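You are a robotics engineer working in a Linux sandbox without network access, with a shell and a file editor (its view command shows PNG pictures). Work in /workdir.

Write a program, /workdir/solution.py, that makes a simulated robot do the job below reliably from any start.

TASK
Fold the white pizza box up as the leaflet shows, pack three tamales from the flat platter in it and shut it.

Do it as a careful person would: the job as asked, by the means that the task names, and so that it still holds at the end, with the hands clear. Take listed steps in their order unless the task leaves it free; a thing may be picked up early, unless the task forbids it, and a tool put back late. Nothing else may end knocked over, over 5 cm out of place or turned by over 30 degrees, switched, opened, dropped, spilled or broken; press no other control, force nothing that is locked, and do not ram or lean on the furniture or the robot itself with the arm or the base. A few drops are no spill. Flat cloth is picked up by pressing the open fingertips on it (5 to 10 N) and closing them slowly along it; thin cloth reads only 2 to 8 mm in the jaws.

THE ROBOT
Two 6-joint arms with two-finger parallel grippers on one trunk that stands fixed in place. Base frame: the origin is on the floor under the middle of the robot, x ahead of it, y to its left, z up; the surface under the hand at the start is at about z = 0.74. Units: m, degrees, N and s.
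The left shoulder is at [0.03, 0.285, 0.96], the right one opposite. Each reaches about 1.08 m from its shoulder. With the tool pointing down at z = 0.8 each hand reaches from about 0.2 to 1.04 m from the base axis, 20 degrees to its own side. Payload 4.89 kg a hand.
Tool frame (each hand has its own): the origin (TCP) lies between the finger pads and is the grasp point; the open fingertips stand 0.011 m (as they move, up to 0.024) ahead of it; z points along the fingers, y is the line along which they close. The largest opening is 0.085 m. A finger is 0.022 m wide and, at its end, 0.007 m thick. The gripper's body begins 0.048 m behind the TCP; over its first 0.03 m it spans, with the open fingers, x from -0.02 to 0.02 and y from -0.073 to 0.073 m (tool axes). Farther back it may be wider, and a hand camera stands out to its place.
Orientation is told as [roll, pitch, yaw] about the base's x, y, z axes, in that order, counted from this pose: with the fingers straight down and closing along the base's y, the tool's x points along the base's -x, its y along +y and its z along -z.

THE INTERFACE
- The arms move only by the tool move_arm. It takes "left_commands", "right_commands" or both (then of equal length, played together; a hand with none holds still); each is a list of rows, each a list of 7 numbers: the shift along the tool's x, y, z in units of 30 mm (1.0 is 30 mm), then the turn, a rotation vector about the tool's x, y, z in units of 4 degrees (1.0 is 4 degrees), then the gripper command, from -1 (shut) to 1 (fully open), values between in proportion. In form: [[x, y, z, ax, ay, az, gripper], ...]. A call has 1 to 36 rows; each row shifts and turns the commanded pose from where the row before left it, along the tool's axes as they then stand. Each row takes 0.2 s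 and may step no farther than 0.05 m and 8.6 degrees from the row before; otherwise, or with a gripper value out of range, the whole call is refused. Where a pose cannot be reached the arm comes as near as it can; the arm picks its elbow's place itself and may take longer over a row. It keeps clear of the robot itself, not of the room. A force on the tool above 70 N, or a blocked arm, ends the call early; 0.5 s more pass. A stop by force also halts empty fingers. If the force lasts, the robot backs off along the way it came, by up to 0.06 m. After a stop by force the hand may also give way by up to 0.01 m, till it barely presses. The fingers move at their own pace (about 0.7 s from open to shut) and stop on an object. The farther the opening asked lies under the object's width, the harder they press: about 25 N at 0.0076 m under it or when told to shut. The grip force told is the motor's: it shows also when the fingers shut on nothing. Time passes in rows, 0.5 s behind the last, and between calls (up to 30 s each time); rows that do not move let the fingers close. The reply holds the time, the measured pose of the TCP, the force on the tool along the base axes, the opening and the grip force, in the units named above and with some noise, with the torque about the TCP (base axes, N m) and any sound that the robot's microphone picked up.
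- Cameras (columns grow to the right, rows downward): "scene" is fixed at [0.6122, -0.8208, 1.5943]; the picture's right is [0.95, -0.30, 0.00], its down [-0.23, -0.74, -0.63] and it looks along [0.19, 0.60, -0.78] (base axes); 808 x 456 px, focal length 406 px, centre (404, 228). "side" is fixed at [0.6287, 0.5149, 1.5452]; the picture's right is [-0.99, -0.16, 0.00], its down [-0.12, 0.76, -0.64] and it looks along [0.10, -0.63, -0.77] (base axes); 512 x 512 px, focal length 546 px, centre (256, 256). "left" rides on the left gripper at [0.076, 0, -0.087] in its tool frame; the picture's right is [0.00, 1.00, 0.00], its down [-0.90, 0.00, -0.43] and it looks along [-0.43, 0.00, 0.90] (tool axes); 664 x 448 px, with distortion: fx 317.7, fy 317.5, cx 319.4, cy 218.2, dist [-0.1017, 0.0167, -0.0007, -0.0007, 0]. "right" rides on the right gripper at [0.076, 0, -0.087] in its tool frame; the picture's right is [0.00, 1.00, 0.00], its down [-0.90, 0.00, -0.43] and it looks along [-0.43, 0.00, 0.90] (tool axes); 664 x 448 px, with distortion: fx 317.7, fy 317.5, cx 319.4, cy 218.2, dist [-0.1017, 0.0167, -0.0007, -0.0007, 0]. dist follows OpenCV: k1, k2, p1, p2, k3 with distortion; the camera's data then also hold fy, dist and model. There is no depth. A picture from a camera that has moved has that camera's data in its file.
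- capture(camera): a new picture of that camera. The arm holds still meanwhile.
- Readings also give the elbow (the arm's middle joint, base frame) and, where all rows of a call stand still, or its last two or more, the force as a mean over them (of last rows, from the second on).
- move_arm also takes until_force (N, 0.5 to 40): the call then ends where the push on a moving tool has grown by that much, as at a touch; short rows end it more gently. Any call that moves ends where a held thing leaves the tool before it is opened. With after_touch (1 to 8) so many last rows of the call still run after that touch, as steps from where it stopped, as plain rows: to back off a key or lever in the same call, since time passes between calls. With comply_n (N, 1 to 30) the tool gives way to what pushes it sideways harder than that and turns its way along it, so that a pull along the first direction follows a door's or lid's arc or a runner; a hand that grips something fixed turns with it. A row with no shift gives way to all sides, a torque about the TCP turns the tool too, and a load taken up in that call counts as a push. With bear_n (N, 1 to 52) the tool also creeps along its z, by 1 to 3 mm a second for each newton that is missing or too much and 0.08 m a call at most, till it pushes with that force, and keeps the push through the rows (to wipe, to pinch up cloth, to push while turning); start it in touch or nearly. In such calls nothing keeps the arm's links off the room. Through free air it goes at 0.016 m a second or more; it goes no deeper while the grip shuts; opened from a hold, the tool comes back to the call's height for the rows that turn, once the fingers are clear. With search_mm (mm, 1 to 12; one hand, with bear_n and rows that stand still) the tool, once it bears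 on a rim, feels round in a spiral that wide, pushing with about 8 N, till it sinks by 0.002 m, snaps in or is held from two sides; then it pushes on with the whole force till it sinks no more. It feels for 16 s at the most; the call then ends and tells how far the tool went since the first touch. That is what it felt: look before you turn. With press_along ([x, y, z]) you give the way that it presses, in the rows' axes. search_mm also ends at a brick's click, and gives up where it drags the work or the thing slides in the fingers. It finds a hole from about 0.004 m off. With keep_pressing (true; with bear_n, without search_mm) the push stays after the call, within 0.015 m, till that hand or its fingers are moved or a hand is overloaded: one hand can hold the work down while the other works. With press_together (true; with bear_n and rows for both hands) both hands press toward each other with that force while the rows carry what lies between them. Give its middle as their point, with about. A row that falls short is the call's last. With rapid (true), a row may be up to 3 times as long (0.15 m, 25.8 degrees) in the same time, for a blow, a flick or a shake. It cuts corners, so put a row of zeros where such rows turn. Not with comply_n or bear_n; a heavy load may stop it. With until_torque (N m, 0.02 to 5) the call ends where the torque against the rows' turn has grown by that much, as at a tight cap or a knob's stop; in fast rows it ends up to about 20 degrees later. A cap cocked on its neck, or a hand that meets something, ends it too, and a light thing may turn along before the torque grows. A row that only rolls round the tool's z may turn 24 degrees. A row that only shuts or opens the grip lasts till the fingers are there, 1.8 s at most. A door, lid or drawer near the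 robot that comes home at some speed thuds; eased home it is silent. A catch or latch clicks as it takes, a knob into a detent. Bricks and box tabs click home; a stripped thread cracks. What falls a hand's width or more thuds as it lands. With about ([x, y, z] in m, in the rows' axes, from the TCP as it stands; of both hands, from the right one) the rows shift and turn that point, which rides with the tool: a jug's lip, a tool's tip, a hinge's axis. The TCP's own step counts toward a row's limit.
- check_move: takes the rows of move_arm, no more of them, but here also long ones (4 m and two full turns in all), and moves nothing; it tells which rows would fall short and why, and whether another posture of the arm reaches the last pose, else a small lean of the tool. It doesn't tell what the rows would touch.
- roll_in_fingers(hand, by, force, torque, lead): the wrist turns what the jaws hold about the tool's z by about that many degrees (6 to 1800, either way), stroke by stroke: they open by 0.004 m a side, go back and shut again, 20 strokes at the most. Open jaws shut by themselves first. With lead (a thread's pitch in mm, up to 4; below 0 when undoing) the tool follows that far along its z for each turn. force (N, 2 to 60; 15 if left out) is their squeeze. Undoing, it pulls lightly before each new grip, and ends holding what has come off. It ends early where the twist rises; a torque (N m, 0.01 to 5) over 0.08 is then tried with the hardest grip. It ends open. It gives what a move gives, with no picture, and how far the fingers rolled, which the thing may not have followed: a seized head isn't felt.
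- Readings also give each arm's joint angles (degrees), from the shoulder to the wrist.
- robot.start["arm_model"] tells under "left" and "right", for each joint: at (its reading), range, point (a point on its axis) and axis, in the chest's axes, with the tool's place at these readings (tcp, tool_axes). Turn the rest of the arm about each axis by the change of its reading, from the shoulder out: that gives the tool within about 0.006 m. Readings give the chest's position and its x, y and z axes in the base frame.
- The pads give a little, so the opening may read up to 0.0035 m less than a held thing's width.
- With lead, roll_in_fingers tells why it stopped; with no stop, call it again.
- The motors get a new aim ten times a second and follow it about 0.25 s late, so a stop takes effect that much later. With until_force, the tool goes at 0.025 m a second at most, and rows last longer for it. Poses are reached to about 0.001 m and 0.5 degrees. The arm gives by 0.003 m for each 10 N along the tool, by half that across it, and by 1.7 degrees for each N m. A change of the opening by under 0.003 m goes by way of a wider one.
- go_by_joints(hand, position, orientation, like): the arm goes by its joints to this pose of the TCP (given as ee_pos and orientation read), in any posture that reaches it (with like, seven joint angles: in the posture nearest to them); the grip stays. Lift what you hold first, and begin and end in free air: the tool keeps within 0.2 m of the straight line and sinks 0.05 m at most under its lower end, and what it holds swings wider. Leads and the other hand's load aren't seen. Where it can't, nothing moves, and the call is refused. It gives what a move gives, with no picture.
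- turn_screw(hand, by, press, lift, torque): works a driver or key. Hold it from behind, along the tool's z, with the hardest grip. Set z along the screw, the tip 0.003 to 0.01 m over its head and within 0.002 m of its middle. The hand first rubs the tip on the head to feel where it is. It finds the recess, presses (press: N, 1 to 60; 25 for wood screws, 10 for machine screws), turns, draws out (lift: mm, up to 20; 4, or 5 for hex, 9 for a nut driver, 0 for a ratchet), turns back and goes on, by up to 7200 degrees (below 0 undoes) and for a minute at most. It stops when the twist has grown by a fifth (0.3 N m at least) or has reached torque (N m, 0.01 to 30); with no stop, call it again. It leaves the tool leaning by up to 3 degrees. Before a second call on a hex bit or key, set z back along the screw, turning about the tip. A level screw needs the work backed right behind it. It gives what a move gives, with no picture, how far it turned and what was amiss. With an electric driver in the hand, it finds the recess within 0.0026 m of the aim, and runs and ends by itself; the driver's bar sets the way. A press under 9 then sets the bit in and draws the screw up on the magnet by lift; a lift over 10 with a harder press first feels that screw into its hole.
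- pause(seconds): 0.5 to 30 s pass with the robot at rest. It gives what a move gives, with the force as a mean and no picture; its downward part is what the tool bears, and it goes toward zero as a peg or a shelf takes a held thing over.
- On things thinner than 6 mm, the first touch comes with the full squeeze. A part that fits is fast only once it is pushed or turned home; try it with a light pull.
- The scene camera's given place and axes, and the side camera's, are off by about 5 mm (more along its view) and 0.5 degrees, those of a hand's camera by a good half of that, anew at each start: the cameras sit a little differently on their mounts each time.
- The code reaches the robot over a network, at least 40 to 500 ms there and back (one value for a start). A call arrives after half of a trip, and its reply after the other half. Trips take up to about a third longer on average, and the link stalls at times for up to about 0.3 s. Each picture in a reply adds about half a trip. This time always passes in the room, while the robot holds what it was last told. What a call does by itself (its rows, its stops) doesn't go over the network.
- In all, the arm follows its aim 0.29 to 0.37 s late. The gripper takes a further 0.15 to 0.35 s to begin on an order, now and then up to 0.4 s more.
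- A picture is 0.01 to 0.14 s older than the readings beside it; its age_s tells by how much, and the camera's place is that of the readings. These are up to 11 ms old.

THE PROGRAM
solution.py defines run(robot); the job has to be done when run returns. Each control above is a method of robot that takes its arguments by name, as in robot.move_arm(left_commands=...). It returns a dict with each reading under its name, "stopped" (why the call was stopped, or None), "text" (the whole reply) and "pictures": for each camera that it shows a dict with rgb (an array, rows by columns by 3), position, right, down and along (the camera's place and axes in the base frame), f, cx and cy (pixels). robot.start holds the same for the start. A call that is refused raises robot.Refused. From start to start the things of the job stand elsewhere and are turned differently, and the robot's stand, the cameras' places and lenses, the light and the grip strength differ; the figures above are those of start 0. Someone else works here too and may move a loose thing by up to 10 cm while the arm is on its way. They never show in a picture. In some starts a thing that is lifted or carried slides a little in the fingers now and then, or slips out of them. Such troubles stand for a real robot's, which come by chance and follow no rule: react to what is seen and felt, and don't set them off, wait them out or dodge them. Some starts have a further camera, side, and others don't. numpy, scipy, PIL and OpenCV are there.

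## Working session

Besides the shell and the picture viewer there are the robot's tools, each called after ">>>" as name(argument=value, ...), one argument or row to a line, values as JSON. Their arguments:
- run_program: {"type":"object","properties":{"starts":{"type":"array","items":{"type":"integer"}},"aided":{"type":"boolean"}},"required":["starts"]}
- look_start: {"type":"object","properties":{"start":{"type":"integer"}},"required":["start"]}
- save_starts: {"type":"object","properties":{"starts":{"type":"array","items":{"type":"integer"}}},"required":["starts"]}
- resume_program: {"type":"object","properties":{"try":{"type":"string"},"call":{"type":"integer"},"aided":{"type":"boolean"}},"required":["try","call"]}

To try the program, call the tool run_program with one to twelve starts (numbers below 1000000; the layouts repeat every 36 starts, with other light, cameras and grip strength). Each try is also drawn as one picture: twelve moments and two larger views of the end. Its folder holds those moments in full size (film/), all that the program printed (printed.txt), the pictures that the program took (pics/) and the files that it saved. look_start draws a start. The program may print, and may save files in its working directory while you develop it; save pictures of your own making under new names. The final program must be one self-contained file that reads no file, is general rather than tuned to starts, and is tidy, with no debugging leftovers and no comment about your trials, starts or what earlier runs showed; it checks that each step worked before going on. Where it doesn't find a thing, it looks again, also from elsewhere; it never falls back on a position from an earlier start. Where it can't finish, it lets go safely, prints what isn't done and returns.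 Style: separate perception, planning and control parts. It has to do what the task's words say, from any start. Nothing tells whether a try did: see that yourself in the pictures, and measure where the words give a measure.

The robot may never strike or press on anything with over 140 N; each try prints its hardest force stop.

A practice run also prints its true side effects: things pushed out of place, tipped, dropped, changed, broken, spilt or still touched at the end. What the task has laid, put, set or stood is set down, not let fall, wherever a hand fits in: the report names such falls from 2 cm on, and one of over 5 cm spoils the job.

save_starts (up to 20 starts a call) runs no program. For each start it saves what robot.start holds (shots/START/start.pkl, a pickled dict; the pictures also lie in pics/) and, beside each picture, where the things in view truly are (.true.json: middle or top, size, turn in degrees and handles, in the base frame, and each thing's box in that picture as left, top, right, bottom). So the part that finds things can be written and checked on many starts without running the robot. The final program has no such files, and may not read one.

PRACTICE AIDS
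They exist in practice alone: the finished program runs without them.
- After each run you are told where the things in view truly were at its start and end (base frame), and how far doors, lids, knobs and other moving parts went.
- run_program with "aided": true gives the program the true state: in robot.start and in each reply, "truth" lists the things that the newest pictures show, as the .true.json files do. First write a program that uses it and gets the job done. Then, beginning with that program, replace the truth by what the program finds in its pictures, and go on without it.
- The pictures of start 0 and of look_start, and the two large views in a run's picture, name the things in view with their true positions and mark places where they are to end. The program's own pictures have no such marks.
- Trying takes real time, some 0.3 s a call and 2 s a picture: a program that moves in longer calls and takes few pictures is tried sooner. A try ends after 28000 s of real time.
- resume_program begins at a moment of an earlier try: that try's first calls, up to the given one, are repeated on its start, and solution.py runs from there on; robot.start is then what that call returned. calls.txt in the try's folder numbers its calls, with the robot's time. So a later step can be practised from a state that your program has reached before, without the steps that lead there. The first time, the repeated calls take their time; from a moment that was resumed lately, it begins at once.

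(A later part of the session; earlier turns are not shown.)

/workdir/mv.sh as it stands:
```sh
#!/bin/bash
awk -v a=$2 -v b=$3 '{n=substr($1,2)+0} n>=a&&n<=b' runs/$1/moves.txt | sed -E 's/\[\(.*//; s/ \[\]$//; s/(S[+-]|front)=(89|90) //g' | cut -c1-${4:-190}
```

>>> run_program(
  starts=[3,16,38,65],
  aided=true,
)

```text
start 3: the program ran to its end; ended at 792 s after 326 calls; force stops 0; side effects: none; picture: runs/030_start3/film.png
truly, at the start (base frame, m): white pizza box middle [0.781, -0.102, 0.741], turned 146.0 degrees; tamale middle [0.78, 0.176, 0.759], turned 115.0 degrees; white pizza box inside top [0.78, -0.104, 0.743], turned 146.0 degrees; tamale middle [0.92, 0.229, 0.759], turned 114.0 degrees; tamale middle [0.85, 0.202, 0.759], turned 109.0 degrees; white pizza box right lid wing middle [0.564, -0.238, 0.741], turned to 0.0 degrees (shut 90.0, open 0.0); white pizza box lid middle [0.651, -0.293, 0.741], turned to -0.0 degrees (shut 90.0, open 0.0); white pizza box right back ear middle [0.622, -0.135, 0.741], turned to 0.0 degrees (shut 90.0, open 0.0); white pizza box lid flap middle [0.589, -0.382, 0.741], turned to 0.0 degrees (shut 90.0, open 0.0); white pizza box back wall middle [0.715, -0.2, 0.741], turned to -0.0 degrees (shut 90.0, open 0.0); flat platter middle [0.85, 0.202, 0.744], turned 111.0 degrees; white pizza box left lid wing middle [0.733, -0.354, 0.741], turned to 0.0 degrees (shut 90.0, open 0.0); white pizza box right side middle [0.688, -0.038, 0.741], turned to 0.0 degrees (shut 90.0, open 0.0); white pizza box left back ear middle [0.808, -0.263, 0.741], turned to 0.0 degrees (shut 90.0, open 0.0); white pizza box right front ear middle [0.755, 0.059, 0.741], turned to -0.0 degrees (shut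 90.0, open 0.0)
truly, at the end (base frame, m): white pizza box middle [0.716, -0.091, 0.741], turned 180.0 degrees; tamale middle [0.716, -0.041, 0.754], turned 179.0 degrees; white pizza box inside top [0.716, -0.092, 0.743], turned 180.0 degrees; tamale middle [0.714, -0.091, 0.754], turned -180.0 degrees; tamale middle [0.714, -0.15, 0.754], turned 179.0 degrees; white pizza box wall top middle [0.716, -0.002, 0.794], turned to 91.1 degrees (shut 90.0, open 0.0); white pizza box right back ear middle [0.658, -0.179, 0.768], turned to 89.5 degrees (shut 90.0, open 0.0); white pizza box back wall middle [0.715, -0.183, 0.768], turned to 87.7 degrees (shut 90.0, open 0.0); white pizza box right front ear middle [0.659, -0.002, 0.768], turned to 89.6 degrees (shut 90.0, open 0.0); white pizza box front wall middle [0.716, 0.001, 0.768], turned to 89.5 degrees (shut 90.0, open 0.0); white pizza box inner wall middle [0.716, -0.006, 0.768], turned to 88.1 degrees (shut 90.0, open 0.0); white pizza box left back ear middle [0.772, -0.18, 0.768], turned to 89.5 degrees (shut 90.0, open 0.0); white pizza box lid flap middle [0.716, -0.011, 0.767], turned to 85.7 degrees (shut 90.0, open 0.0); white pizza box lid middle [0.716, -0.098, 0.792], turned to 94.1 degrees (shut 90.0, open 0.0); white pizza box left front ear middle [0.774, -0.003, 0.768], turned to 89.6 degrees (shut 90.0, open 0.0); white pizza box right lid wing middle [0.634, -0.094, 0.771], turned to 91.8 degrees (shut 90.0, open 0.0)
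truly, parts that move: white pizza box right lid wing turns from 90 (shut) to 0 (open) degrees: 0 at the start, 0 to 158.4 on the way, 91.8 at the end; white pizza box lid turns from 90 (shut) to 0 (open) degrees: -0 at the start, -1.4 to 94.1 on the way, 94.1 at the end; white pizza box right back ear turns from 90 (shut) to 0 (open) degrees: 0 at the start, -51.6 to 162.2 on the way, 89.5 at the end; white pizza box lid flap turns from 90 (shut) to 0 (open) degrees: 0 at the start, 0 to 108.7 on the way, 85.7 at the end; white pizza box back wall turns from 90 (shut) to 0 (open) degrees: -0 at the start, -1 to 90.5 on the way, 87.7 at the end; white pizza box left lid wing turns from 90 (shut) to 0 (open) degrees: 0 at the start, 0 to 161.4 on the way, 94.2 at the end; white pizza box right side turns from 90 (shut) to 0 (open) degrees: 0 at the start, 0 to 152.9 on the way, 89.6 at the end; white pizza box left back ear turns from 90 (shut) to 0 (open) degrees: 0 at the start, -27.9 to 157.6 on the way, 89.5 at the end
The box is folded, packed and shut.

start 16: the program ran to its end; ended at 703 s after 320 calls; force stops 1, the hardest at 70 N; side effects: none; picture: runs/030_start16/film.png
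truly, at the start (base frame, m): white pizza box middle [0.859, -0.248, 0.741], turned 180.0 degrees; tamale middle [0.754, 0.193, 0.759], turned -172.0 degrees; white pizza box inside top [0.859, -0.25, 0.743], turned 180.0 degrees; tamale middle [0.767, 0.119, 0.759], turned -166.0 degrees; tamale middle [0.741, 0.266, 0.759], turned -167.0 degrees; flat platter middle [0.754, 0.193, 0.744], turned -170.0 degrees; white pizza box right side middle [0.746, -0.247, 0.741], turned to 0.0 degrees (shut 90.0, open 0.0); white pizza box right front ear middle [0.747, -0.13, 0.741], turned to -0.0 degrees (shut 90.0, open 0.0); white pizza box right back ear middle [0.745, -0.365, 0.741], turned to 0.0 degrees (shut 90.0, open 0.0); white pizza box front wall middle [0.86, -0.13, 0.741], turned to -0.0 degrees (shut 90.0, open 0.0); white pizza box wall top middle [0.86, -0.1, 0.741], turned to -0.0 degrees (shut 90.0, open 0.0); white pizza box inner wall middle [0.86, -0.071, 0.741], turned to -0.0 degrees (shut 90.0, open 0.0)
truly, at the end (base frame, m): white pizza box middle [0.671, -0.087, 0.741], turned 179.0 degrees; tamale middle [0.674, -0.038, 0.754], turned 180.0 degrees; white pizza box inside top [0.671, -0.088, 0.743], turned 179.0 degrees; tamale middle [0.674, -0.086, 0.754], turned 179.0 degrees; tamale middle [0.672, -0.145, 0.754], turned 180.0 degrees; white pizza box wall top middle [0.672, 0.002, 0.795], turned to 87.3 degrees (shut 90.0, open 0.0); white pizza box back wall middle [0.67, -0.179, 0.768], turned to 87.7 degrees (shut 90.0, open 0.0); white pizza box right back ear middle [0.613, -0.174, 0.768], turned to 89.7 degrees (shut 90.0, open 0.0); white pizza box left back ear middle [0.727, -0.176, 0.768], turned to 89.7 degrees (shut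 90.0, open 0.0); white pizza box front wall middle [0.672, 0.005, 0.768], turned to 89.5 degrees (shut 90.0, open 0.0); white pizza box inner wall middle [0.672, -0.002, 0.769], turned to 91.9 degrees (shut 90.0, open 0.0); white pizza box right front ear middle [0.615, 0.002, 0.768], turned to 89.6 degrees (shut 90.0, open 0.0); white pizza box lid flap middle [0.672, -0.007, 0.768], turned to 86.0 degrees (shut 90.0, open 0.0); flat platter middle [0.754, 0.193, 0.744], turned -170.0 degrees; white pizza box left front ear middle [0.729, 0.001, 0.768], turned to 89.6 degrees (shut 90.0, open 0.0); white pizza box lid middle [0.671, -0.094, 0.792], turned to 93.8 degrees (shut 90.0, open 0.0)
truly, parts that move: white pizza box right side turns from 90 (shut) to 0 (open) degrees: 0 at the start, 0 to 153 on the way, 89.5 at the end; white pizza box right front ear turns from 90 (shut) to 0 (open) degrees: -0 at the start, -52.1 to 159.1 on the way, 89.6 at the end; white pizza box right back ear turns from 90 (shut) to 0 (open) degrees: 0 at the start, -52.1 to 160.8 on the way, 89.7 at the end; white pizza box front wall turns from 90 (shut) to 0 (open) degrees: -0 at the start, -0 to 90.4 on the way, 89.5 at the end; white pizza box wall top turns from 90 (shut) to 0 (open) degrees: -0 at the start, -0 to 91.6 on the way, 87.3 at the end; white pizza box inner wall turns from 90 (shut) to 0 (open) degrees: -0 at the start, -0.4 to 109.6 on the way, 91.9 at the end; white pizza box back wall turns from 90 (shut) to 0 (open) degrees: -0 at the start, -0.6 to 90.5 on the way, 87.7 at the end; white pizza box right lid wing turns from 90 (shut) to 0 (open) degrees: 0 at the start, 0 to 158.9 on the way, 92.5 at the end
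Trouble in folding up the near side: stopped in row 24 (right hand): the force on the tool passed its limit at 70 N (the readings are from after the stop); the commanded pose is now the measured one
The box is folded, packed and shut.

start 38: the program ran to its end; ended at 366 s after 200 calls; force stops 1, the hardest at 70 N; side effects: none; picture: runs/030_start38/film.png
truly, at the start (base frame, m): white pizza box middle [0.845, -0.123, 0.741], turned 146.0 degrees; tamale middle [0.917, 0.254, 0.759], turned 141.0 degrees; white pizza box inside top [0.844, -0.124, 0.743], turned 146.0 degrees; tamale middle [0.868, 0.198, 0.759], turned 136.0 degrees; tamale middle [0.818, 0.142, 0.759], turned 142.0 degrees; white pizza box right lid wing middle [0.629, -0.26, 0.741], turned to 0.0 degrees (shut 90.0, open 0.0); white pizza box right back ear middle [0.686, -0.157, 0.741], turned to 0.0 degrees (shut 90.0, open 0.0); white pizza box right side middle [0.752, -0.059, 0.741], turned to 0.0 degrees (shut 90.0, open 0.0); white pizza box lid middle [0.716, -0.314, 0.741], turned to -0.0 degrees (shut 90.0, open 0.0); white pizza box back wall middle [0.779, -0.221, 0.741], turned to -0.0 degrees (shut 90.0, open 0.0); white pizza box lid flap middle [0.655, -0.404, 0.741], turned to 0.0 degrees (shut 90.0, open 0.0); white pizza box right front ear middle [0.818, 0.038, 0.741], turned to -0.0 degrees (shut 90.0, open 0.0); flat platter middle [0.868, 0.198, 0.744], turned 138.0 degrees
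truly, at the end (base frame, m): white pizza box middle [0.263, 0.363, 0.072], turned 16.0 degrees; tamale middle [0.917, 0.254, 0.759], turned 141.0 degrees; tamale middle [0.868, 0.198, 0.759], turned 136.0 degrees; tamale middle [0.818, 0.142, 0.759], turned 142.0 degrees; flat platter middle [0.868, 0.198, 0.744], turned 138.0 degrees
truly, parts that move: white pizza box right lid wing turns from 90 (shut) to 0 (open) degrees: 0 at the start, 0 to 0.4 on the way, 0.4 at the end; white pizza box right back ear turns from 90 (shut) to 0 (open) degrees: 0 at the start, -60.2 to 157.8 on the way, 90.8 at the end; white pizza box right side turns from 90 (shut) to 0 (open) degrees: 0 at the start, 0 to 155.4 on the way, 89.7 at the end; white pizza box lid turns from 90 (shut) to 0 (open) degrees: -0 at the start, -0.3 to 2.5 on the way, -0.1 at the end; white pizza box back wall turns from 90 (shut) to 0 (open) degrees: -0 at the start, -0.6 to 2.5 on the way, 2.5 at the end; white pizza box lid flap turns from 90 (shut) to 0 (open) degrees: 0 at the start, 0 to 0.4 on the way, 0.4 at the end; white pizza box right front ear turns from 90 (shut) to 0 (open) degrees: -0 at the start, -60.2 to 159.6 on the way, 89.4 at the end; white pizza box left lid wing turns from 90 (shut) to 0 (open) degrees: 0 at the start, 0 to 0.5 on the way, 0.4 at the end
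Trouble in locking the front wall: stopped in row 12 (right hand): the force on the tool passed its limit at 70 N (the readings are from after the stop); the commanded pose is now the measured one
Trouble in locking the front wall: the box isn't found
Trouble in locking the front wall: the box isn't found
Trouble in locking the front wall: the box isn't found
Trouble in locking the front wall: the box isn't found
Not done: locking the front wall; folding up the near wing; folding up the far wing; folding up the flap; packing the first tamale; packing the second tamale; packing the third tamale; shutting the box

start 65: the program ran to its end; ended at 671 s after 298 calls; force stops 0; side effects: none; picture: runs/030_start65/film.png
truly, at the start (base frame, m): white pizza box middle [0.753, -0.199, 0.741], turned 0.0 degrees; tamale middle [0.956, 0.241, 0.759], turned 88.0 degrees; white pizza box inside top [0.753, -0.197, 0.743], turned 0.0 degrees; tamale middle [0.881, 0.248, 0.759], turned 83.0 degrees; tamale middle [0.806, 0.256, 0.759], turned 89.0 degrees; white pizza box left side middle [0.64, -0.199, 0.741], turned to -0.0 degrees (shut 90.0, open 0.0); white pizza box left back ear middle [0.641, -0.081, 0.741], turned to 0.0 degrees (shut 90.0, open 0.0); white pizza box left front ear middle [0.64, -0.316, 0.741], turned to -0.0 degrees (shut 90.0, open 0.0); white pizza box left lid wing middle [0.652, 0.036, 0.741], turned to 0.0 degrees (shut 90.0, open 0.0); white pizza box back wall middle [0.754, -0.081, 0.741], turned to -0.0 degrees (shut 90.0, open 0.0); white pizza box front wall middle [0.753, -0.317, 0.741], turned to -0.0 degrees (shut 90.0, open 0.0); white pizza box lid middle [0.754, 0.032, 0.741], turned to 0.0 degrees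 (shut 90.0, open 0.0); white pizza box wall top middle [0.753, -0.347, 0.741], turned to -0.0 degrees (shut 90.0, open 0.0); white pizza box lid flap middle [0.755, 0.141, 0.741], turned to 0.0 degrees (shut 90.0, open 0.0); white pizza box inner wall middle [0.753, -0.377, 0.741], turned to -0.0 degrees (shut 90.0, open 0.0); flat platter middle [0.881, 0.248, 0.744], turned 85.0 degrees
truly, at the end (base frame, m): white pizza box middle [0.715, -0.231, 0.741], turned 0.0 degrees; tamale middle [0.709, -0.276, 0.754], turned -179.0 degrees; white pizza box inside top [0.715, -0.229, 0.743], turned 0.0 degrees; tamale middle [0.712, -0.232, 0.754], turned 179.0 degrees; tamale middle [0.713, -0.173, 0.754], turned 180.0 degrees; white pizza box wall top middle [0.714, -0.32, 0.794], turned to 91.8 degrees (shut 90.0, open 0.0); white pizza box left front ear middle [0.657, -0.319, 0.768], turned to 89.6 degrees (shut 90.0, open 0.0); white pizza box front wall middle [0.714, -0.323, 0.768], turned to 89.5 degrees (shut 90.0, open 0.0); white pizza box inner wall middle [0.714, -0.316, 0.768], turned to 87.5 degrees (shut 90.0, open 0.0); white pizza box lid flap middle [0.714, -0.311, 0.768], turned to 86.1 degrees (shut 90.0, open 0.0); white pizza box lid middle [0.715, -0.224, 0.792], turned to 93.7 degrees (shut 90.0, open 0.0); white pizza box right front ear middle [0.771, -0.32, 0.768], turned to 89.6 degrees (shut 90.0, open 0.0); white pizza box left lid wing middle [0.633, -0.226, 0.772], turned to 92.4 degrees (shut 90.0, open 0.0); white pizza box left side middle [0.628, -0.231, 0.768], turned to 89.6 degrees (shut 90.0, open 0.0); white pizza box right lid wing middle [0.795, -0.227, 0.772], turned to 93.3 degrees (shut 90.0, open 0.0); white pizza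 box right side middle [0.801, -0.232, 0.768], turned to 89.6 degrees (shut 90.0, open 0.0)
truly, parts that move: white pizza box left side turns from 90 (shut) to 0 (open) degrees: -0 at the start, -0 to 153.2 on the way, 89.6 at the end; white pizza box left back ear turns from 90 (shut) to 0 (open) degrees: 0 at the start, -53 to 159 on the way, 89.5 at the end; white pizza box left front ear turns from 90 (shut) to 0 (open) degrees: -0 at the start, -53.1 to 157.8 on the way, 89.6 at the end; white pizza box left lid wing turns from 90 (shut) to 0 (open) degrees: 0 at the start, 0 to 161.9 on the way, 92.4 at the end; white pizza box back wall turns from 90 (shut) to 0 (open) degrees: -0 at the start, -1.4 to 90.5 on the way, 87.7 at the end; white pizza box front wall turns from 90 (shut) to 0 (open) degrees: -0 at the start, -0 to 90.3 on the way, 89.5 at the end; white pizza box lid turns from 90 (shut) to 0 (open) degrees: 0 at the start, -1.3 to 93.7 on the way, 93.7 at the end; white pizza box wall top turns from 90 (shut) to 0 (open) degrees: -0 at the start, -0 to 96.7 on the way, 91.8 at the end
The box is folded, packed and shut.
```

```bash
cd /workdir; grep -A14 -m1 "== locking" runs/030_start38/log.txt | cut -c1-220; n=$(grep -m1 "== locking" runs/030_start38/log.txt | cut -d' ' -f1 | tr -d '#'); ./mv.sh 030_start38 $((n-12)) $((n+32)) 210
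```

```text
#132 240s == locking the front wall
#135 244s look 766,-172,179 err[-0.1, -0.6, 0.1] n199 s0.88 d0.4 E+-=100(92)
#146 269s look 768,-173,179 err[-0.0, 0.2, 0.1] n138 s0.85 d0.7 front=13(9) top=0(9)
#152 286s look 769,-170,179 err[-0.8, -2.3, -0.2] n116 s0.79 d1.2 top=90(97) inner=29(42)
#153 289s {'stopped': 'stopped in row 12 (right hand): the force on the tool passed its limit at 70 N (the readings are from after the stop); the commanded pose is now the measured one', 'stops so far': '1, the
#153 289s TROUBLE stopped in row 12 (right hand): the force on the tool passed its limit at 70 N (the readings are from after the stop); the commanded pose is now the measured one | 769,-169,179 E+-=90 top=96 inner=64 fr
#154 291s {'stops so far': '1, the hardest at 70 N'}
#155 293s {'stops so far': '1, the hardest at 70 N'}
#156 296s {'heard': 'thud', 'stops so far': '1, the hardest at 70 N'}
#157 300s {'heard': 'thud, thud', 'stops so far': '1, the hardest at 70 N'}
#159 300s look 769,-170,179 err[329.8, -659.1, 162.0] n0 s0.00 d13.9 front=64 top=90 inner=90
#160 303s {'stops so far': '1, the hardest at 70 N'}
#162 303s look 769,-170,179 err[329.8, -659.1, 162.0] n0 s0.00 d13.9 front=76 top=90 inner=90
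#163 308s {'stops so far': '1, the hardest at 70 N'}
#165 308s look 1031,-143,-132 err[588.2, -710.4, -148.8] n12 s0.03 d7.9 front=48 top=90 inner=90
#121 221s L[898, -60, 843] F[0, 0, 0] o0.1 R[765, -232, 846] F[-1, 0, 0] o0.0 766,-173,179 E--=-12 E-+=93 E++=91 S+=86 S-=82 E+-=92 
#124 226s L[899, -57, 785] F[0, 0, 0] o0.1 R[766, -202, 776] F[0, 0, 1] o0.0 766,-173,179 E--=-12 E++=91 E-+=93 S+=86 S-=82 E+-=92 
#125 228s L[898, -57, 785] F[0, 0, -1] o0.1 R[766, -200, 769] F[-4, -4, 18] o0.0 766,-173,179 E--=-12 E++=91 E-+=93 S+=86 S-=82 E+-=92 
#126 228s L[898, -57, 785] F[0, 0, -1] o0.1 R[766, -200, 769] F[-5, -3, 20] o0.0 766,-173,179 E--=-12 E++=91 E-+=93 S+=86 S-=82 E+-=92 
#127 232s L[821, -116, 772] F[-1, 0, 0] o0.1 R[766, -200, 769] F[-4, -3, 20] o0.0 766,-173,179 E--=157 S-=83 E++=91 E-+=93 S+=86 E+-=92 
#128 236s L[821, -115, 772] F[0, 1, 0] o0.1 R[766, -200, 769] F[-5, -2, 19] o0.0 766,-173,179 E--=157 S-=83 E++=91 E-+=93 S+=86 E+-=92 
#129 238s L[826, -51, 842] F[0, 0, 0] o0.1 R[766, -200, 769] F[-5, -4, 18] o0.0 767,-173,179 E--=91 E++=91 E-+=93 S+=86 S-=82 E+-=92 
#130 240s L[827, -52, 842] F[-1, -1, 0] o0.1 R[762, -234, 845] F[0, -1, 0] o0.0 766,-173,179 E--=91 E++=91 E-+=93 S+=86 S-=82 E+-=92 
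#133 244s L[771, 48, 843] F[0, 0, 0] o0.1 R[765, -232, 847] F[0, 0, 0] o0.0 766,-173,179 E++=91 E-+=93 S+=86 S-=82 E--=91 E+-=92 
#136 249s L[770, 48, 775] F[0, 0, 0] o0.1 R[766, -201, 776] F[0, 0, -1] o0.0 766,-173,179 E++=91 E-+=93 S+=86 S-=82 E+-=92 E--=91 
#137 251s L[770, 48, 776] F[1, 0, 0] o0.1 R[767, -199, 777] F[0, 0, 0] o0.0 766,-173,179 E-+=93 E++=91 S+=86 S-=82 E+-=92 E--=91 
#138 253s L[770, 48, 776] F[0, 0, -1] o0.1 R[766, -198, 768] F[-5, -3, 20] o0.0 767,-173,179 E++=91 E-+=93 S+=86 S-=82 E+-=92 E--=91 
#139 254s L[770, 48, 776] F[-1, 0, 0] o0.1 R[766, -198, 768] F[-10, -5, 28] o0.0 767,-173,179 E++=91 E-+=93 S+=86 S-=82 E+-=92 E--=91 
#140 256s L[771, 48, 775] F[0, 0, 0] o0.1 R[767, -198, 768] F[-8, -2, 28] o0.0 767,-172,179 E++=91 E-+=93 S+=86 S-=82 E+-=92 E--=91 
#141 258s L[768, 49, 776] F[0, 0, 1] o0.1 R[767, -198, 769] F[-8, -3, 28] o0.0 767,-172,179 E++=91 E-+=93 S+=86 S-=82 E+-=92 E--=91 
#142 266s L[768, 6, 838] F[0, 5, 2] o0.1 R[767, -198, 769] F[-6, -5, 27] o0.0 768,-173,179 inner=14 top=26 E++=91 E-+=93 S+=86 S-=82 front=25 E+-=92 E--=91 
#143 268s L[768, -6, 848] F[0, 4, 3] o0.1 R[767, -198, 769] F[-6, -4, 26] o0.0 768,-173,179 inner=13 top=26 E++=91 E-+=93 S+=86 S-=82 front=33 E+-=92 E--=91 
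#144 269s L[767, 13, 889] F[0, 1, 0] o0.1 R[767, -198, 769] F[-7, -4, 27] o0.0 768,-173,179 E++=91 E-+=93 S+=86 S-=82 E+-=92 E--=91 top=9 front=9 
#147 273s L[733, 62, 767] F[0, 0, 0] o0.1 R[768, -198, 769] F[-6, -4, 27] o0.0 768,-173,179 E++=91 E-+=93 S+=86 S-=82 top=9 front=9 E+-=92 E--=91 
#148 278s L[734, -50, 864] F[0, 0, 2] o44.7 R[768, -198, 769] F[-5, -3, 27] o0.0 768,-173,179 inner=6 top=18 E++=91 E-+=93 S+=86 S-=82 E+-=92 front=81 E--=91 
#149 279s L[733, -50, 868] F[-1, 1, 0] o44.7 R[768, -198, 769] F[-5, -3, 26] o0.0 768,-172,179 inner=5 top=16 E++=91 E-+=93 S+=86 S-=82 E+-=92 front=82 E--=91 
#150 286s L[732, -81, 796] F[2, -1, 6] o45.7 R[768, -198, 769] F[-5, -2, 28] o0.0 768,-172,179 E+-=90 top=97 front=88 inner=42 E-+=93 E++=91 E--=90 
#153 289s L[734, -85, 787] F[-1, 1, 2] o20.5 R[769, -198, 769] F[-1, -1, 2] o0.0 769,-169,179 E+-=90 top=96 inner=64 E-+=93 E++=91 E--=90 
#154 291s L[734, -85, 788] F[0, -2, 3] o30.6 R[769, -198, 769] F[-1, 0, 3] o0.0 769,-169,179 E+-=90 top=96 inner=54 E-+=93 E++=91 E--=90 
#155 293s L[734, -84, 862] F[0, 0, -1] o30.9 R[767, -228, 837] F[0, -1, 0] o0.0 769,-156,179 E+-=90 top=86 inner=49 front=87 E++=91 E-+=93 back=2 E--=89 lid=2 
#156 296s L[661, 150, 1077] F[-1, 0, 0] o30.2 R[661, -308, 1080] F[0, 0, 1] o0.0 673,72,176 inner=32 E--=89 top=55 S-=85 front=48 E+-=89 E-+=92 
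#157 300s L[720, 201, 1120] F[0, 0, 0] o85.1 R[720, -219, 1120] F[0, 0, 0] o84.5 261,364,17  
#160 303s L[757, 81, 1120] F[0, 1, -1] o85.1 R[757, -250, 1120] F[1, 0, 0] o84.5 261,364,17  
#163 308s L[758, 331, 1121] F[0, 0, 0] o85.1 R[758, -220, 1119] F[0, 0, 0] o84.5 261,364,17  
```

```bash
cd /workdir; head -22 runs/030_start16/log.txt | cut -c1-220; ./mv.sh 030_start16 13 32
```

```text
#1 2s == finding the box
#3 2s look 857,-248,179 err[2.7, -0.7, -0.4] n242 s0.56 d0.4 
#3 2s cal [ 0.3 -1.1  0.  -0.2] None [[0.1, 0.2, -1.5, -0.1, 0.0, 0.1], [-0.1, 2.0, -5.5, -0.2, -0.1, -0.0]]
#6 9s cal [ 2.   0.1  0.  -0.2] 0.5680000000000002 [[-0.3, -0.8, -4.4, -0.0, 0.1, 0.1], [-1.5, 1.2, -7.3, -0.1, -0.0, -0.1]]
#9 13s cal [ 1.6 -0.3  0.  -0. ] 0.5680000000000002 [[-1.4, -1.1, -5.3, -0.0, 0.2, 0.0], [-3.1, -0.2, -7.5, -0.3, 0.1, -0.2]]
#11 20s {'stopped': "stopped in row 13 (right hand): the force on the tool changed by as much as was asked; the commanded pose now lies on the row's line, as far along as the tool got", 'stopped in row 13 (ri
#14 21s cal [ 1.5 -0.3  0.3 -0. ] 0.5680000000000002 [[-1.0, -0.7, -5.5, -0.0, 0.2, 0.0], [-3.1, 0.0, -7.7, -0.3, 0.1, -0.2]]
#14 21s == folding up the near side
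#17 25s look 858,-248,180 err[1.5, -0.5, -0.1] n451 s0.95 d0.2 
#20 38s {'stopped': 'stopped in row 24 (right hand): the force on the tool passed its limit at 70 N (the readings are from after the stop); the commanded pose is now the measured one', 'stops so far': '1, the
#20 38s TROUBLE stopped in row 24 (right hand): the force on the tool passed its limit at 70 N (the readings are from after the stop); the commanded pose is now the measured one | 746,-201,179 
#21 40s {'stops so far': '1, the hardest at 70 N'}
#22 43s {'stops so far': '1, the hardest at 70 N'}
#23 46s {'stops so far': '1, the hardest at 70 N'}
#25 46s look 745,-201,179 err[1.0, 0.1, -0.0] n457 s0.91 d0.2 
#25 46s == folding up the near side
#26 52s {'stops so far': '1, the hardest at 70 N'}
#28 52s look 745,-201,179 err[1.2, -0.3, 0.0] n447 s0.94 d0.2 
#29 58s {'stops so far': '1, the hardest at 70 N'}
#30 60s {'stops so far': '1, the hardest at 70 N'}
#31 62s {'stops so far': '1, the hardest at 70 N'}
#32 66s {'stops so far': '1, the hardest at 70 N'}
#15 25s L[839, -153, 847] F[0, 0, 0] o0.0 R[857, -481, 847] F[0, 1, 0] o0.0 859,-248,180  
#18 31s L[853, -200, 776] F[1, 0, 0] o0.0 R[856, -461, 777] F[0, 0, 0] o0.0 859,-248,180  
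#19 33s L[854, -204, 768] F[-5, 4, 12] o0.0 R[857, -460, 768] F[-4, -1, 15] o0.0 859,-248,180  
#20 38s L[697, -140, 769] F[-1, 0, 2] o0.0 R[704, -397, 769] F[0, 0, 0] o0.0 746,-201,179  
#21 40s L[684, -99, 828] F[0, 0, 0] o0.0 R[703, -414, 840] F[1, 1, 0] o0.0 746,-201,179  
#22 43s L[661, 152, 1080] F[0, 0, 0] o0.0 R[659, -494, 1080] F[0, 0, 0] o0.0 746,-201,179  
#23 46s L[724, 199, 1122] F[0, 0, 0] o85.1 R[721, -236, 1121] F[0, 1, 0] o85.0 746,-201,179  
#26 52s L[748, -128, 848] F[0, 0, -1] o0.2 R[740, -433, 844] F[0, 0, 0] o0.1 746,-201,179  
#29 58s L[748, -159, 776] F[0, 0, 0] o0.2 R[741, -414, 775] F[0, 0, 1] o0.1 746,-201,179  
#30 60s L[745, -159, 775] F[0, 0, 1] o0.2 R[741, -414, 775] F[1, 1, 0] o0.1 746,-201,179  
#31 62s L[745, -160, 769] F[-5, 7, 17] o0.2 R[741, -413, 768] F[-4, 0, 19] o0.1 746,-201,179  
#32 66s L[658, -125, 769] F[6, -2, 14] o0.2 R[660, -380, 768] F[7, -4, 19] o0.1 687,-177,179  
```

View /workdir/runs/030_start38/film.png

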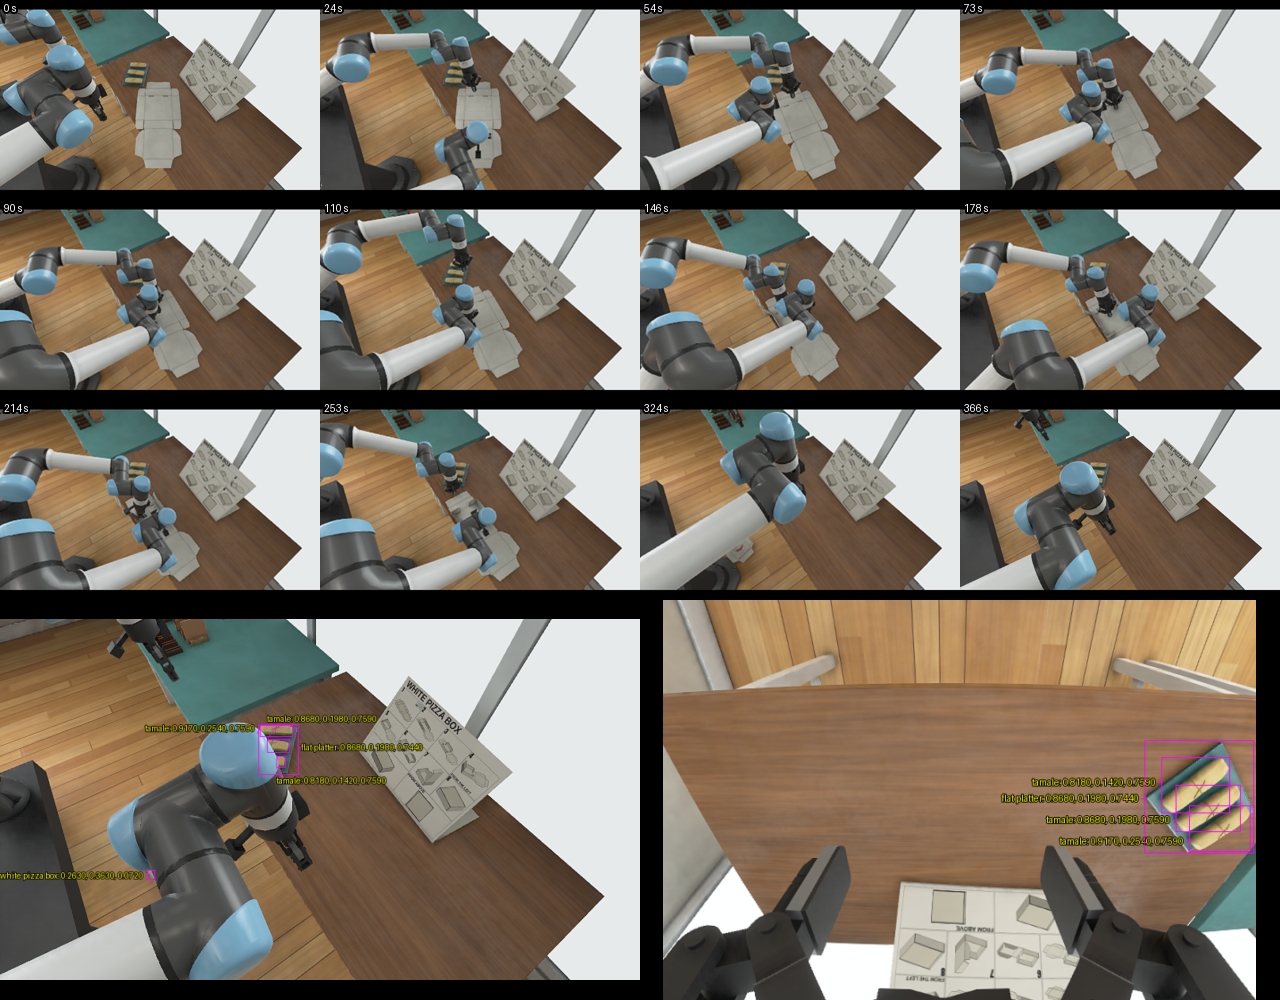

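```bash
cd /workdir && ls && wc -l src/*.py dev/*.py && cat src/a_geometry.py src/b_box.py
```

```text
__pycache__
dev
last.sh
lg.sh
lrun.sh
mk.py
mk.sh
mv.sh
old
pics
runs
shots
solution.py
src
start0
states.txt
summ.py
   107 src/a_geometry.py
   108 src/b_box.py
   337 src/c_perception.py
   269 src/d_planning.py
   134 src/e_control.py
   492 src/f_job.py
   103 dev/base.py
    59 dev/devkit.py
    16 dev/e1.py
     5 dev/e10.py
    11 dev/e11.py
    11 dev/e12.py
    14 dev/e13.py
    14 dev/e14.py
    11 dev/e15.py
    29 dev/e2.py
    33 dev/e3.py
    18 dev/e4.py
    11 dev/e5.py
    11 dev/e6.py
    10 dev/e7.py
    13 dev/e8.py
    12 dev/e9.py
     9 dev/ed.py
    26 dev/edges.py
    19 dev/geo.py
    73 dev/hook.py
   215 dev/job.py
    10 dev/kin.py
    48 dev/lfull.py
     9 dev/lk.py
    25 dev/lr.py
   186 dev/lsim.py
     8 dev/lt.py
     8 dev/mont.py
    16 dev/rect.py
    75 dev/steps.py
     7 dev/sv.py
     7 dev/t1.py
     2 dev/t2.py
     4 dev/t3.py
     2 dev/t4.py
    13 dev/t5.py
     4 dev/t6.py
     3 dev/t7.py
     7 dev/t8.py
    18 dev/v1.py
    24 dev/v2.py
    13 dev/v3.py
    18 dev/v4.py
    11 dev/v5.py
    13 dev/vl.py
    27 dev/vt.py
  2728 total
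"""Fold the pizza box, pack three tamales in it and shut it.

Parts: geometry, perception (hand cameras), planning (poses in the box's frame),
control (arm motion) and the job itself.  The box's frame is in mm: u across the
box, v from its front toward the lid, z up from the table.
"""
import re

import cv2
import numpy as np
from scipy.spatial.transform import Rotation

# ======================================================================== geometry

HANDS = ("left", "right")
OTHER = {"left": "right", "right": "left"}
TOOL_DOWN = np.diag([-1.0, 1.0, -1.0])
UP = np.array([0.0, 0.0, 1.0])
MAX_OPENING, HALF_FINGER, FINGER_THICK = 85.0, 11.0, 7.0
NOMINAL_HEIGHT = 0.74

CARD = 3.0
SIDE_HINGE, SIDE_WIDTH = 86.5, 53.2
END_HINGE, WALL = 91.6, 53.0
EAR_HINGE = 88.1
FRONT_LENGTH = 111.0
LID_HINGE, LID_LENGTH = 144.6, 172.9
WING_HINGE, WING_WIDTH = 82.0, 45.5
FLAP_HINGE, FLAP_WIDTH = 317.5, 45.0
TAMALE = (120.0, 39.0, 23.0)


class Trouble(Exception):
    """A step did not go as planned."""


def sind(a):
    return np.sin(np.radians(a))


def cosd(a):
    return np.cos(np.radians(a))


def heading(a):
    return np.array([cosd(a), sind(a)])


def wrap(a):
    return (a + 180.0) % 360.0 - 180.0


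def unit(v):
    v = np.asarray(v, float)
    return v / np.linalg.norm(v)


def turn(axis, degrees):
    return Rotation.from_rotvec(unit(axis) * np.radians(degrees)).as_matrix()


def tool_axes(z, x):
    z = unit(z)
    x = unit(x - z * (x @ z))
    return np.column_stack([x, np.cross(z, x), z])


def tip_ahead(opening):
    """How far the fingertips stand ahead of the TCP (m) at an opening in mm."""
    return np.sqrt(0.0575 ** 2 - (opening / 2000 - 0.0055) ** 2) - 0.0335


class Frame:
    """A level frame on the table, with coordinates in mm."""

    def __init__(self, origin, yaw):
        self.origin = np.array(origin, float)
        self.yaw = float(yaw)
        self.axes = turn(UP, yaw)

    def point(self, uvz):
        return self.origin + np.asarray(uvz, float) @ self.axes.T / 1000

    def local(self, xyz):
        return (np.asarray(xyz, float) - self.origin) @ self.axes * 1000

    def hand(self, u, v, z, lean=(0, 0), camera=(1, 0), opening=0.0):
        """Pose (TCP, axes, opening) with the middle of the fingertips at u, v, z.

        The hand leans toward `lean` (degrees along u and v), its camera stands toward `camera`.
        """
        along = np.array([-np.tan(np.radians(lean[0])), -np.tan(np.radians(lean[1])), -1.0])
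        axes = tool_axes(self.axes @ along, self.axes @ np.array([*camera, 0.0]))
        return self.point((u, v, z)) - axes[:, 2] * tip_ahead(opening), axes, opening

    def low_hand(self, u, v, z, lean=(0, 0), camera=(1, 0), opening=0.0):
        """Like hand, but with the lowest corner of the fingertips at height z."""
        tilt = np.abs(self.hand(u, v, z, lean, camera)[1][2])
        return self.hand(u, v, z + HALF_FINGER * tilt[0] + (FINGER_THICK + opening / 2) * tilt[1], lean, camera, opening)

    def toward(self, other, share, turn_share=None):
        """The frame that share of the way to another one."""
        return Frame(self.origin + (other.origin - self.origin) * share,
                     self.yaw + wrap(other.yaw - self.yaw) * (share if turn_share is None else turn_share))

    def is_near(self, other, mm, degrees):
        return np.linalg.norm(self.local(other.origin)[:2]) < mm and abs(wrap(other.yaw - self.yaw)) < degrees


# ============================================================== the box as a model

def _panels():
    """For each panel: its parent, a point on its crease, the axis it folds about and its flat outline."""
    def both_ways(half):
        return half + [(-u, v) for u, v in half[::-1]]

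    def strip(u, v0, v1):
        return both_ways([(u, v0), (u, v1)])

    inner = [(83.5, -151.4), (81, -202.6), (65, -202.6), (63, -205), (33, -205), (31, -202.6)]
    ear = [(89.9, EAR_HINGE), (137.8, EAR_HINGE), (137.8, 130), (128, 148), (89.9, 148)]
    wing = [(82, 151.5), (88, 153), (99, 159), (111, 171.2), (120.3, 186.8), (127.5, 201), (127.5, 294), (82, 312)]
    side = [(SIDE_HINGE, -EAR_HINGE), (139.7, -EAR_HINGE), (139.7, EAR_HINGE), (SIDE_HINGE, EAR_HINGE)]
    panels = {
        "floor": (None, (0, 0), (1, 0), strip(SIDE_HINGE, -END_HINGE, END_HINGE)),
        "front": ("floor", (0, -END_HINGE), (-1, 0), strip(87.8, -144.6, -END_HINGE)),
        "top": ("front", (0, -144.6), (-1, 0), strip(84, -151.4, -144.6)),
        "inner": ("top", (0, -151.4), (-1, 0), both_ways(inner)),
        "back": ("floor", (0, END_HINGE), (1, 0), strip(SIDE_HINGE, END_HINGE, LID_HINGE)),
        "lid": ("back", (0, LID_HINGE), (1, 0), strip(82.8, LID_HINGE, FLAP_HINGE)),
        "flap": ("lid", (0, FLAP_HINGE), (1, 0), both_ways([(78.2, FLAP_HINGE), (65.8, FLAP_HINGE + FLAP_WIDTH)])),
    }
    for s in (1, -1):
        panels["side", s] = ("floor", (s * SIDE_HINGE, 0), (0, -s), [(s * u, v) for u, v in side])
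        panels["wing", s] = ("lid", (s * WING_HINGE, 0), (0, -s), [(s * u, v) for u, v in wing])
        for e in (1, -1):
            panels["ear", s, e] = (("side", s), (0, e * EAR_HINGE), (e, 0), [(s * u, e * v) for u, v in ear])
    return panels


PANELS = _panels()
SLOTS = [[(s * 30, -87.3), (s * 66, -87.3), (s * 66, -83), (s * 30, -83)] for s in (1, -1)]


def hangs_on(name, others):
    """Whether a panel is one of the others or is carried by one of them."""
    return name is not None and (name in others or hangs_on(PANELS[name][0], others))


class Blank:
    """The flat card: which panel lies where, and points along the rims of both its faces."""

    CORNER, GRAIN = np.array([-150.0, -215.0]), 0.5

    def __init__(self, spacing=5.0):
        outlines = [np.array(panel[3], float) for panel in PANELS.values()]
        holes = [np.array(slot, float) for slot in SLOTS]
        self.map = np.full((1180, 600), -1, np.int16)
        for number, outline in [*enumerate(outlines), *((-1, hole) for hole in holes)]:
            cv2.fillPoly(self.map, [np.int32(np.round((outline - self.CORNER) / self.GRAIN * 16))], number, shift=4)
        rims = []
        for number, outline in [*enumerate(outlines), *((0, hole) for hole in holes)]:
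            for a, b in zip(outline, np.roll(outline, -1, axis=0)):
                count = int(np.linalg.norm(b - a) / spacing)
                normal = unit([b[1] - a[1], a[0] - b[0]])
                if self.panel_at((a + b) / 2 + 1.2 * normal) == number:
                    normal = -normal
                rims += [(number, *(a + (b - a) * (i + 0.5) / count), z, *normal, 0)
                         for i in range(count) for z in (0.0, CARD)]
        rims = np.array(rims)
        self.panel, self.points, self.outward = rims[:, 0].astype(int), rims[:, 1:4], rims[:, 4:]
        self.facing = np.outer(np.sign(self.points[:, 2] - CARD / 2), UP)
        self.is_cut = self.panel_at((self.points + 1.2 * self.outward)[:, :2]) < 0

    def panel_at(self, uv):
        cell = np.clip(np.round((uv - self.CORNER) / self.GRAIN), 0, [599, 1179]).astype(int)
        return self.map[cell[..., 1], cell[..., 0]]


BLANK = Blank()


class Box:
    """Where the box lies and how far each crease is folded (degrees)."""

    def __init__(self, frame, angles=None):
        self.frame = frame
        self.angles = {**dict.fromkeys(PANELS, 0.0), **(angles or {})}
        placed = {None: (np.eye(3), np.zeros(3))}
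        for name, (parent, crease, axis, _) in PANELS.items():
            fold, pivot = turn((*axis, 0), self.angles[name]), np.array([*crease, CARD / 2])
            axes, offset = placed[parent]
            placed[name] = (axes @ fold, axes @ (pivot - fold @ pivot) + offset)
        self.axes = frame.axes @ np.array([placed[name][0] for name in PANELS])
        self.offsets = frame.point(np.array([placed[name][1] for name in PANELS]))

    def changed(self, du=0.0, dv=0.0, dyaw=0.0, angles=None):
        frame = Frame(self.frame.point((du, dv, 0)), self.frame.yaw + dyaw)
        return Box(frame, {**self.angles, **(angles or {})})

    def directions(self, rim, flat):
        return np.einsum("nij,nj->ni", self.axes[BLANK.panel[rim]], flat[rim])

    def points(self, rim):
        return self.directions(rim, BLANK.points) / 1000 + self.offsets[BLANK.panel[rim]]

    def first_hit(self, eye, targets):
        """The panel that each ray from eye to a target meets first (-1 for none), and how far past the target (mm)."""
        start = np.einsum("pji,pj->pi", self.axes, eye - self.offsets)[:, None] * 1000
        ray = np.einsum("pji,nj->pni", self.axes, targets - eye) * 1000
        face = np.where(start[..., 2] > CARD / 2, CARD, 0.0)
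        along = (face - start[..., 2]) / np.where(np.abs(ray[..., 2]) < 1e-6, 1e-6, ray[..., 2])
        hit = BLANK.panel_at(start[..., :2] + along[..., None] * ray[..., :2]) == np.arange(len(PANELS))[:, None]
        along = np.where(hit & (along > 0), along, np.inf)
        return np.where(hit.any(axis=0), along.argmin(axis=0), -1), (along.min(axis=0) - 1) * np.linalg.norm(ray[0], axis=1)
```

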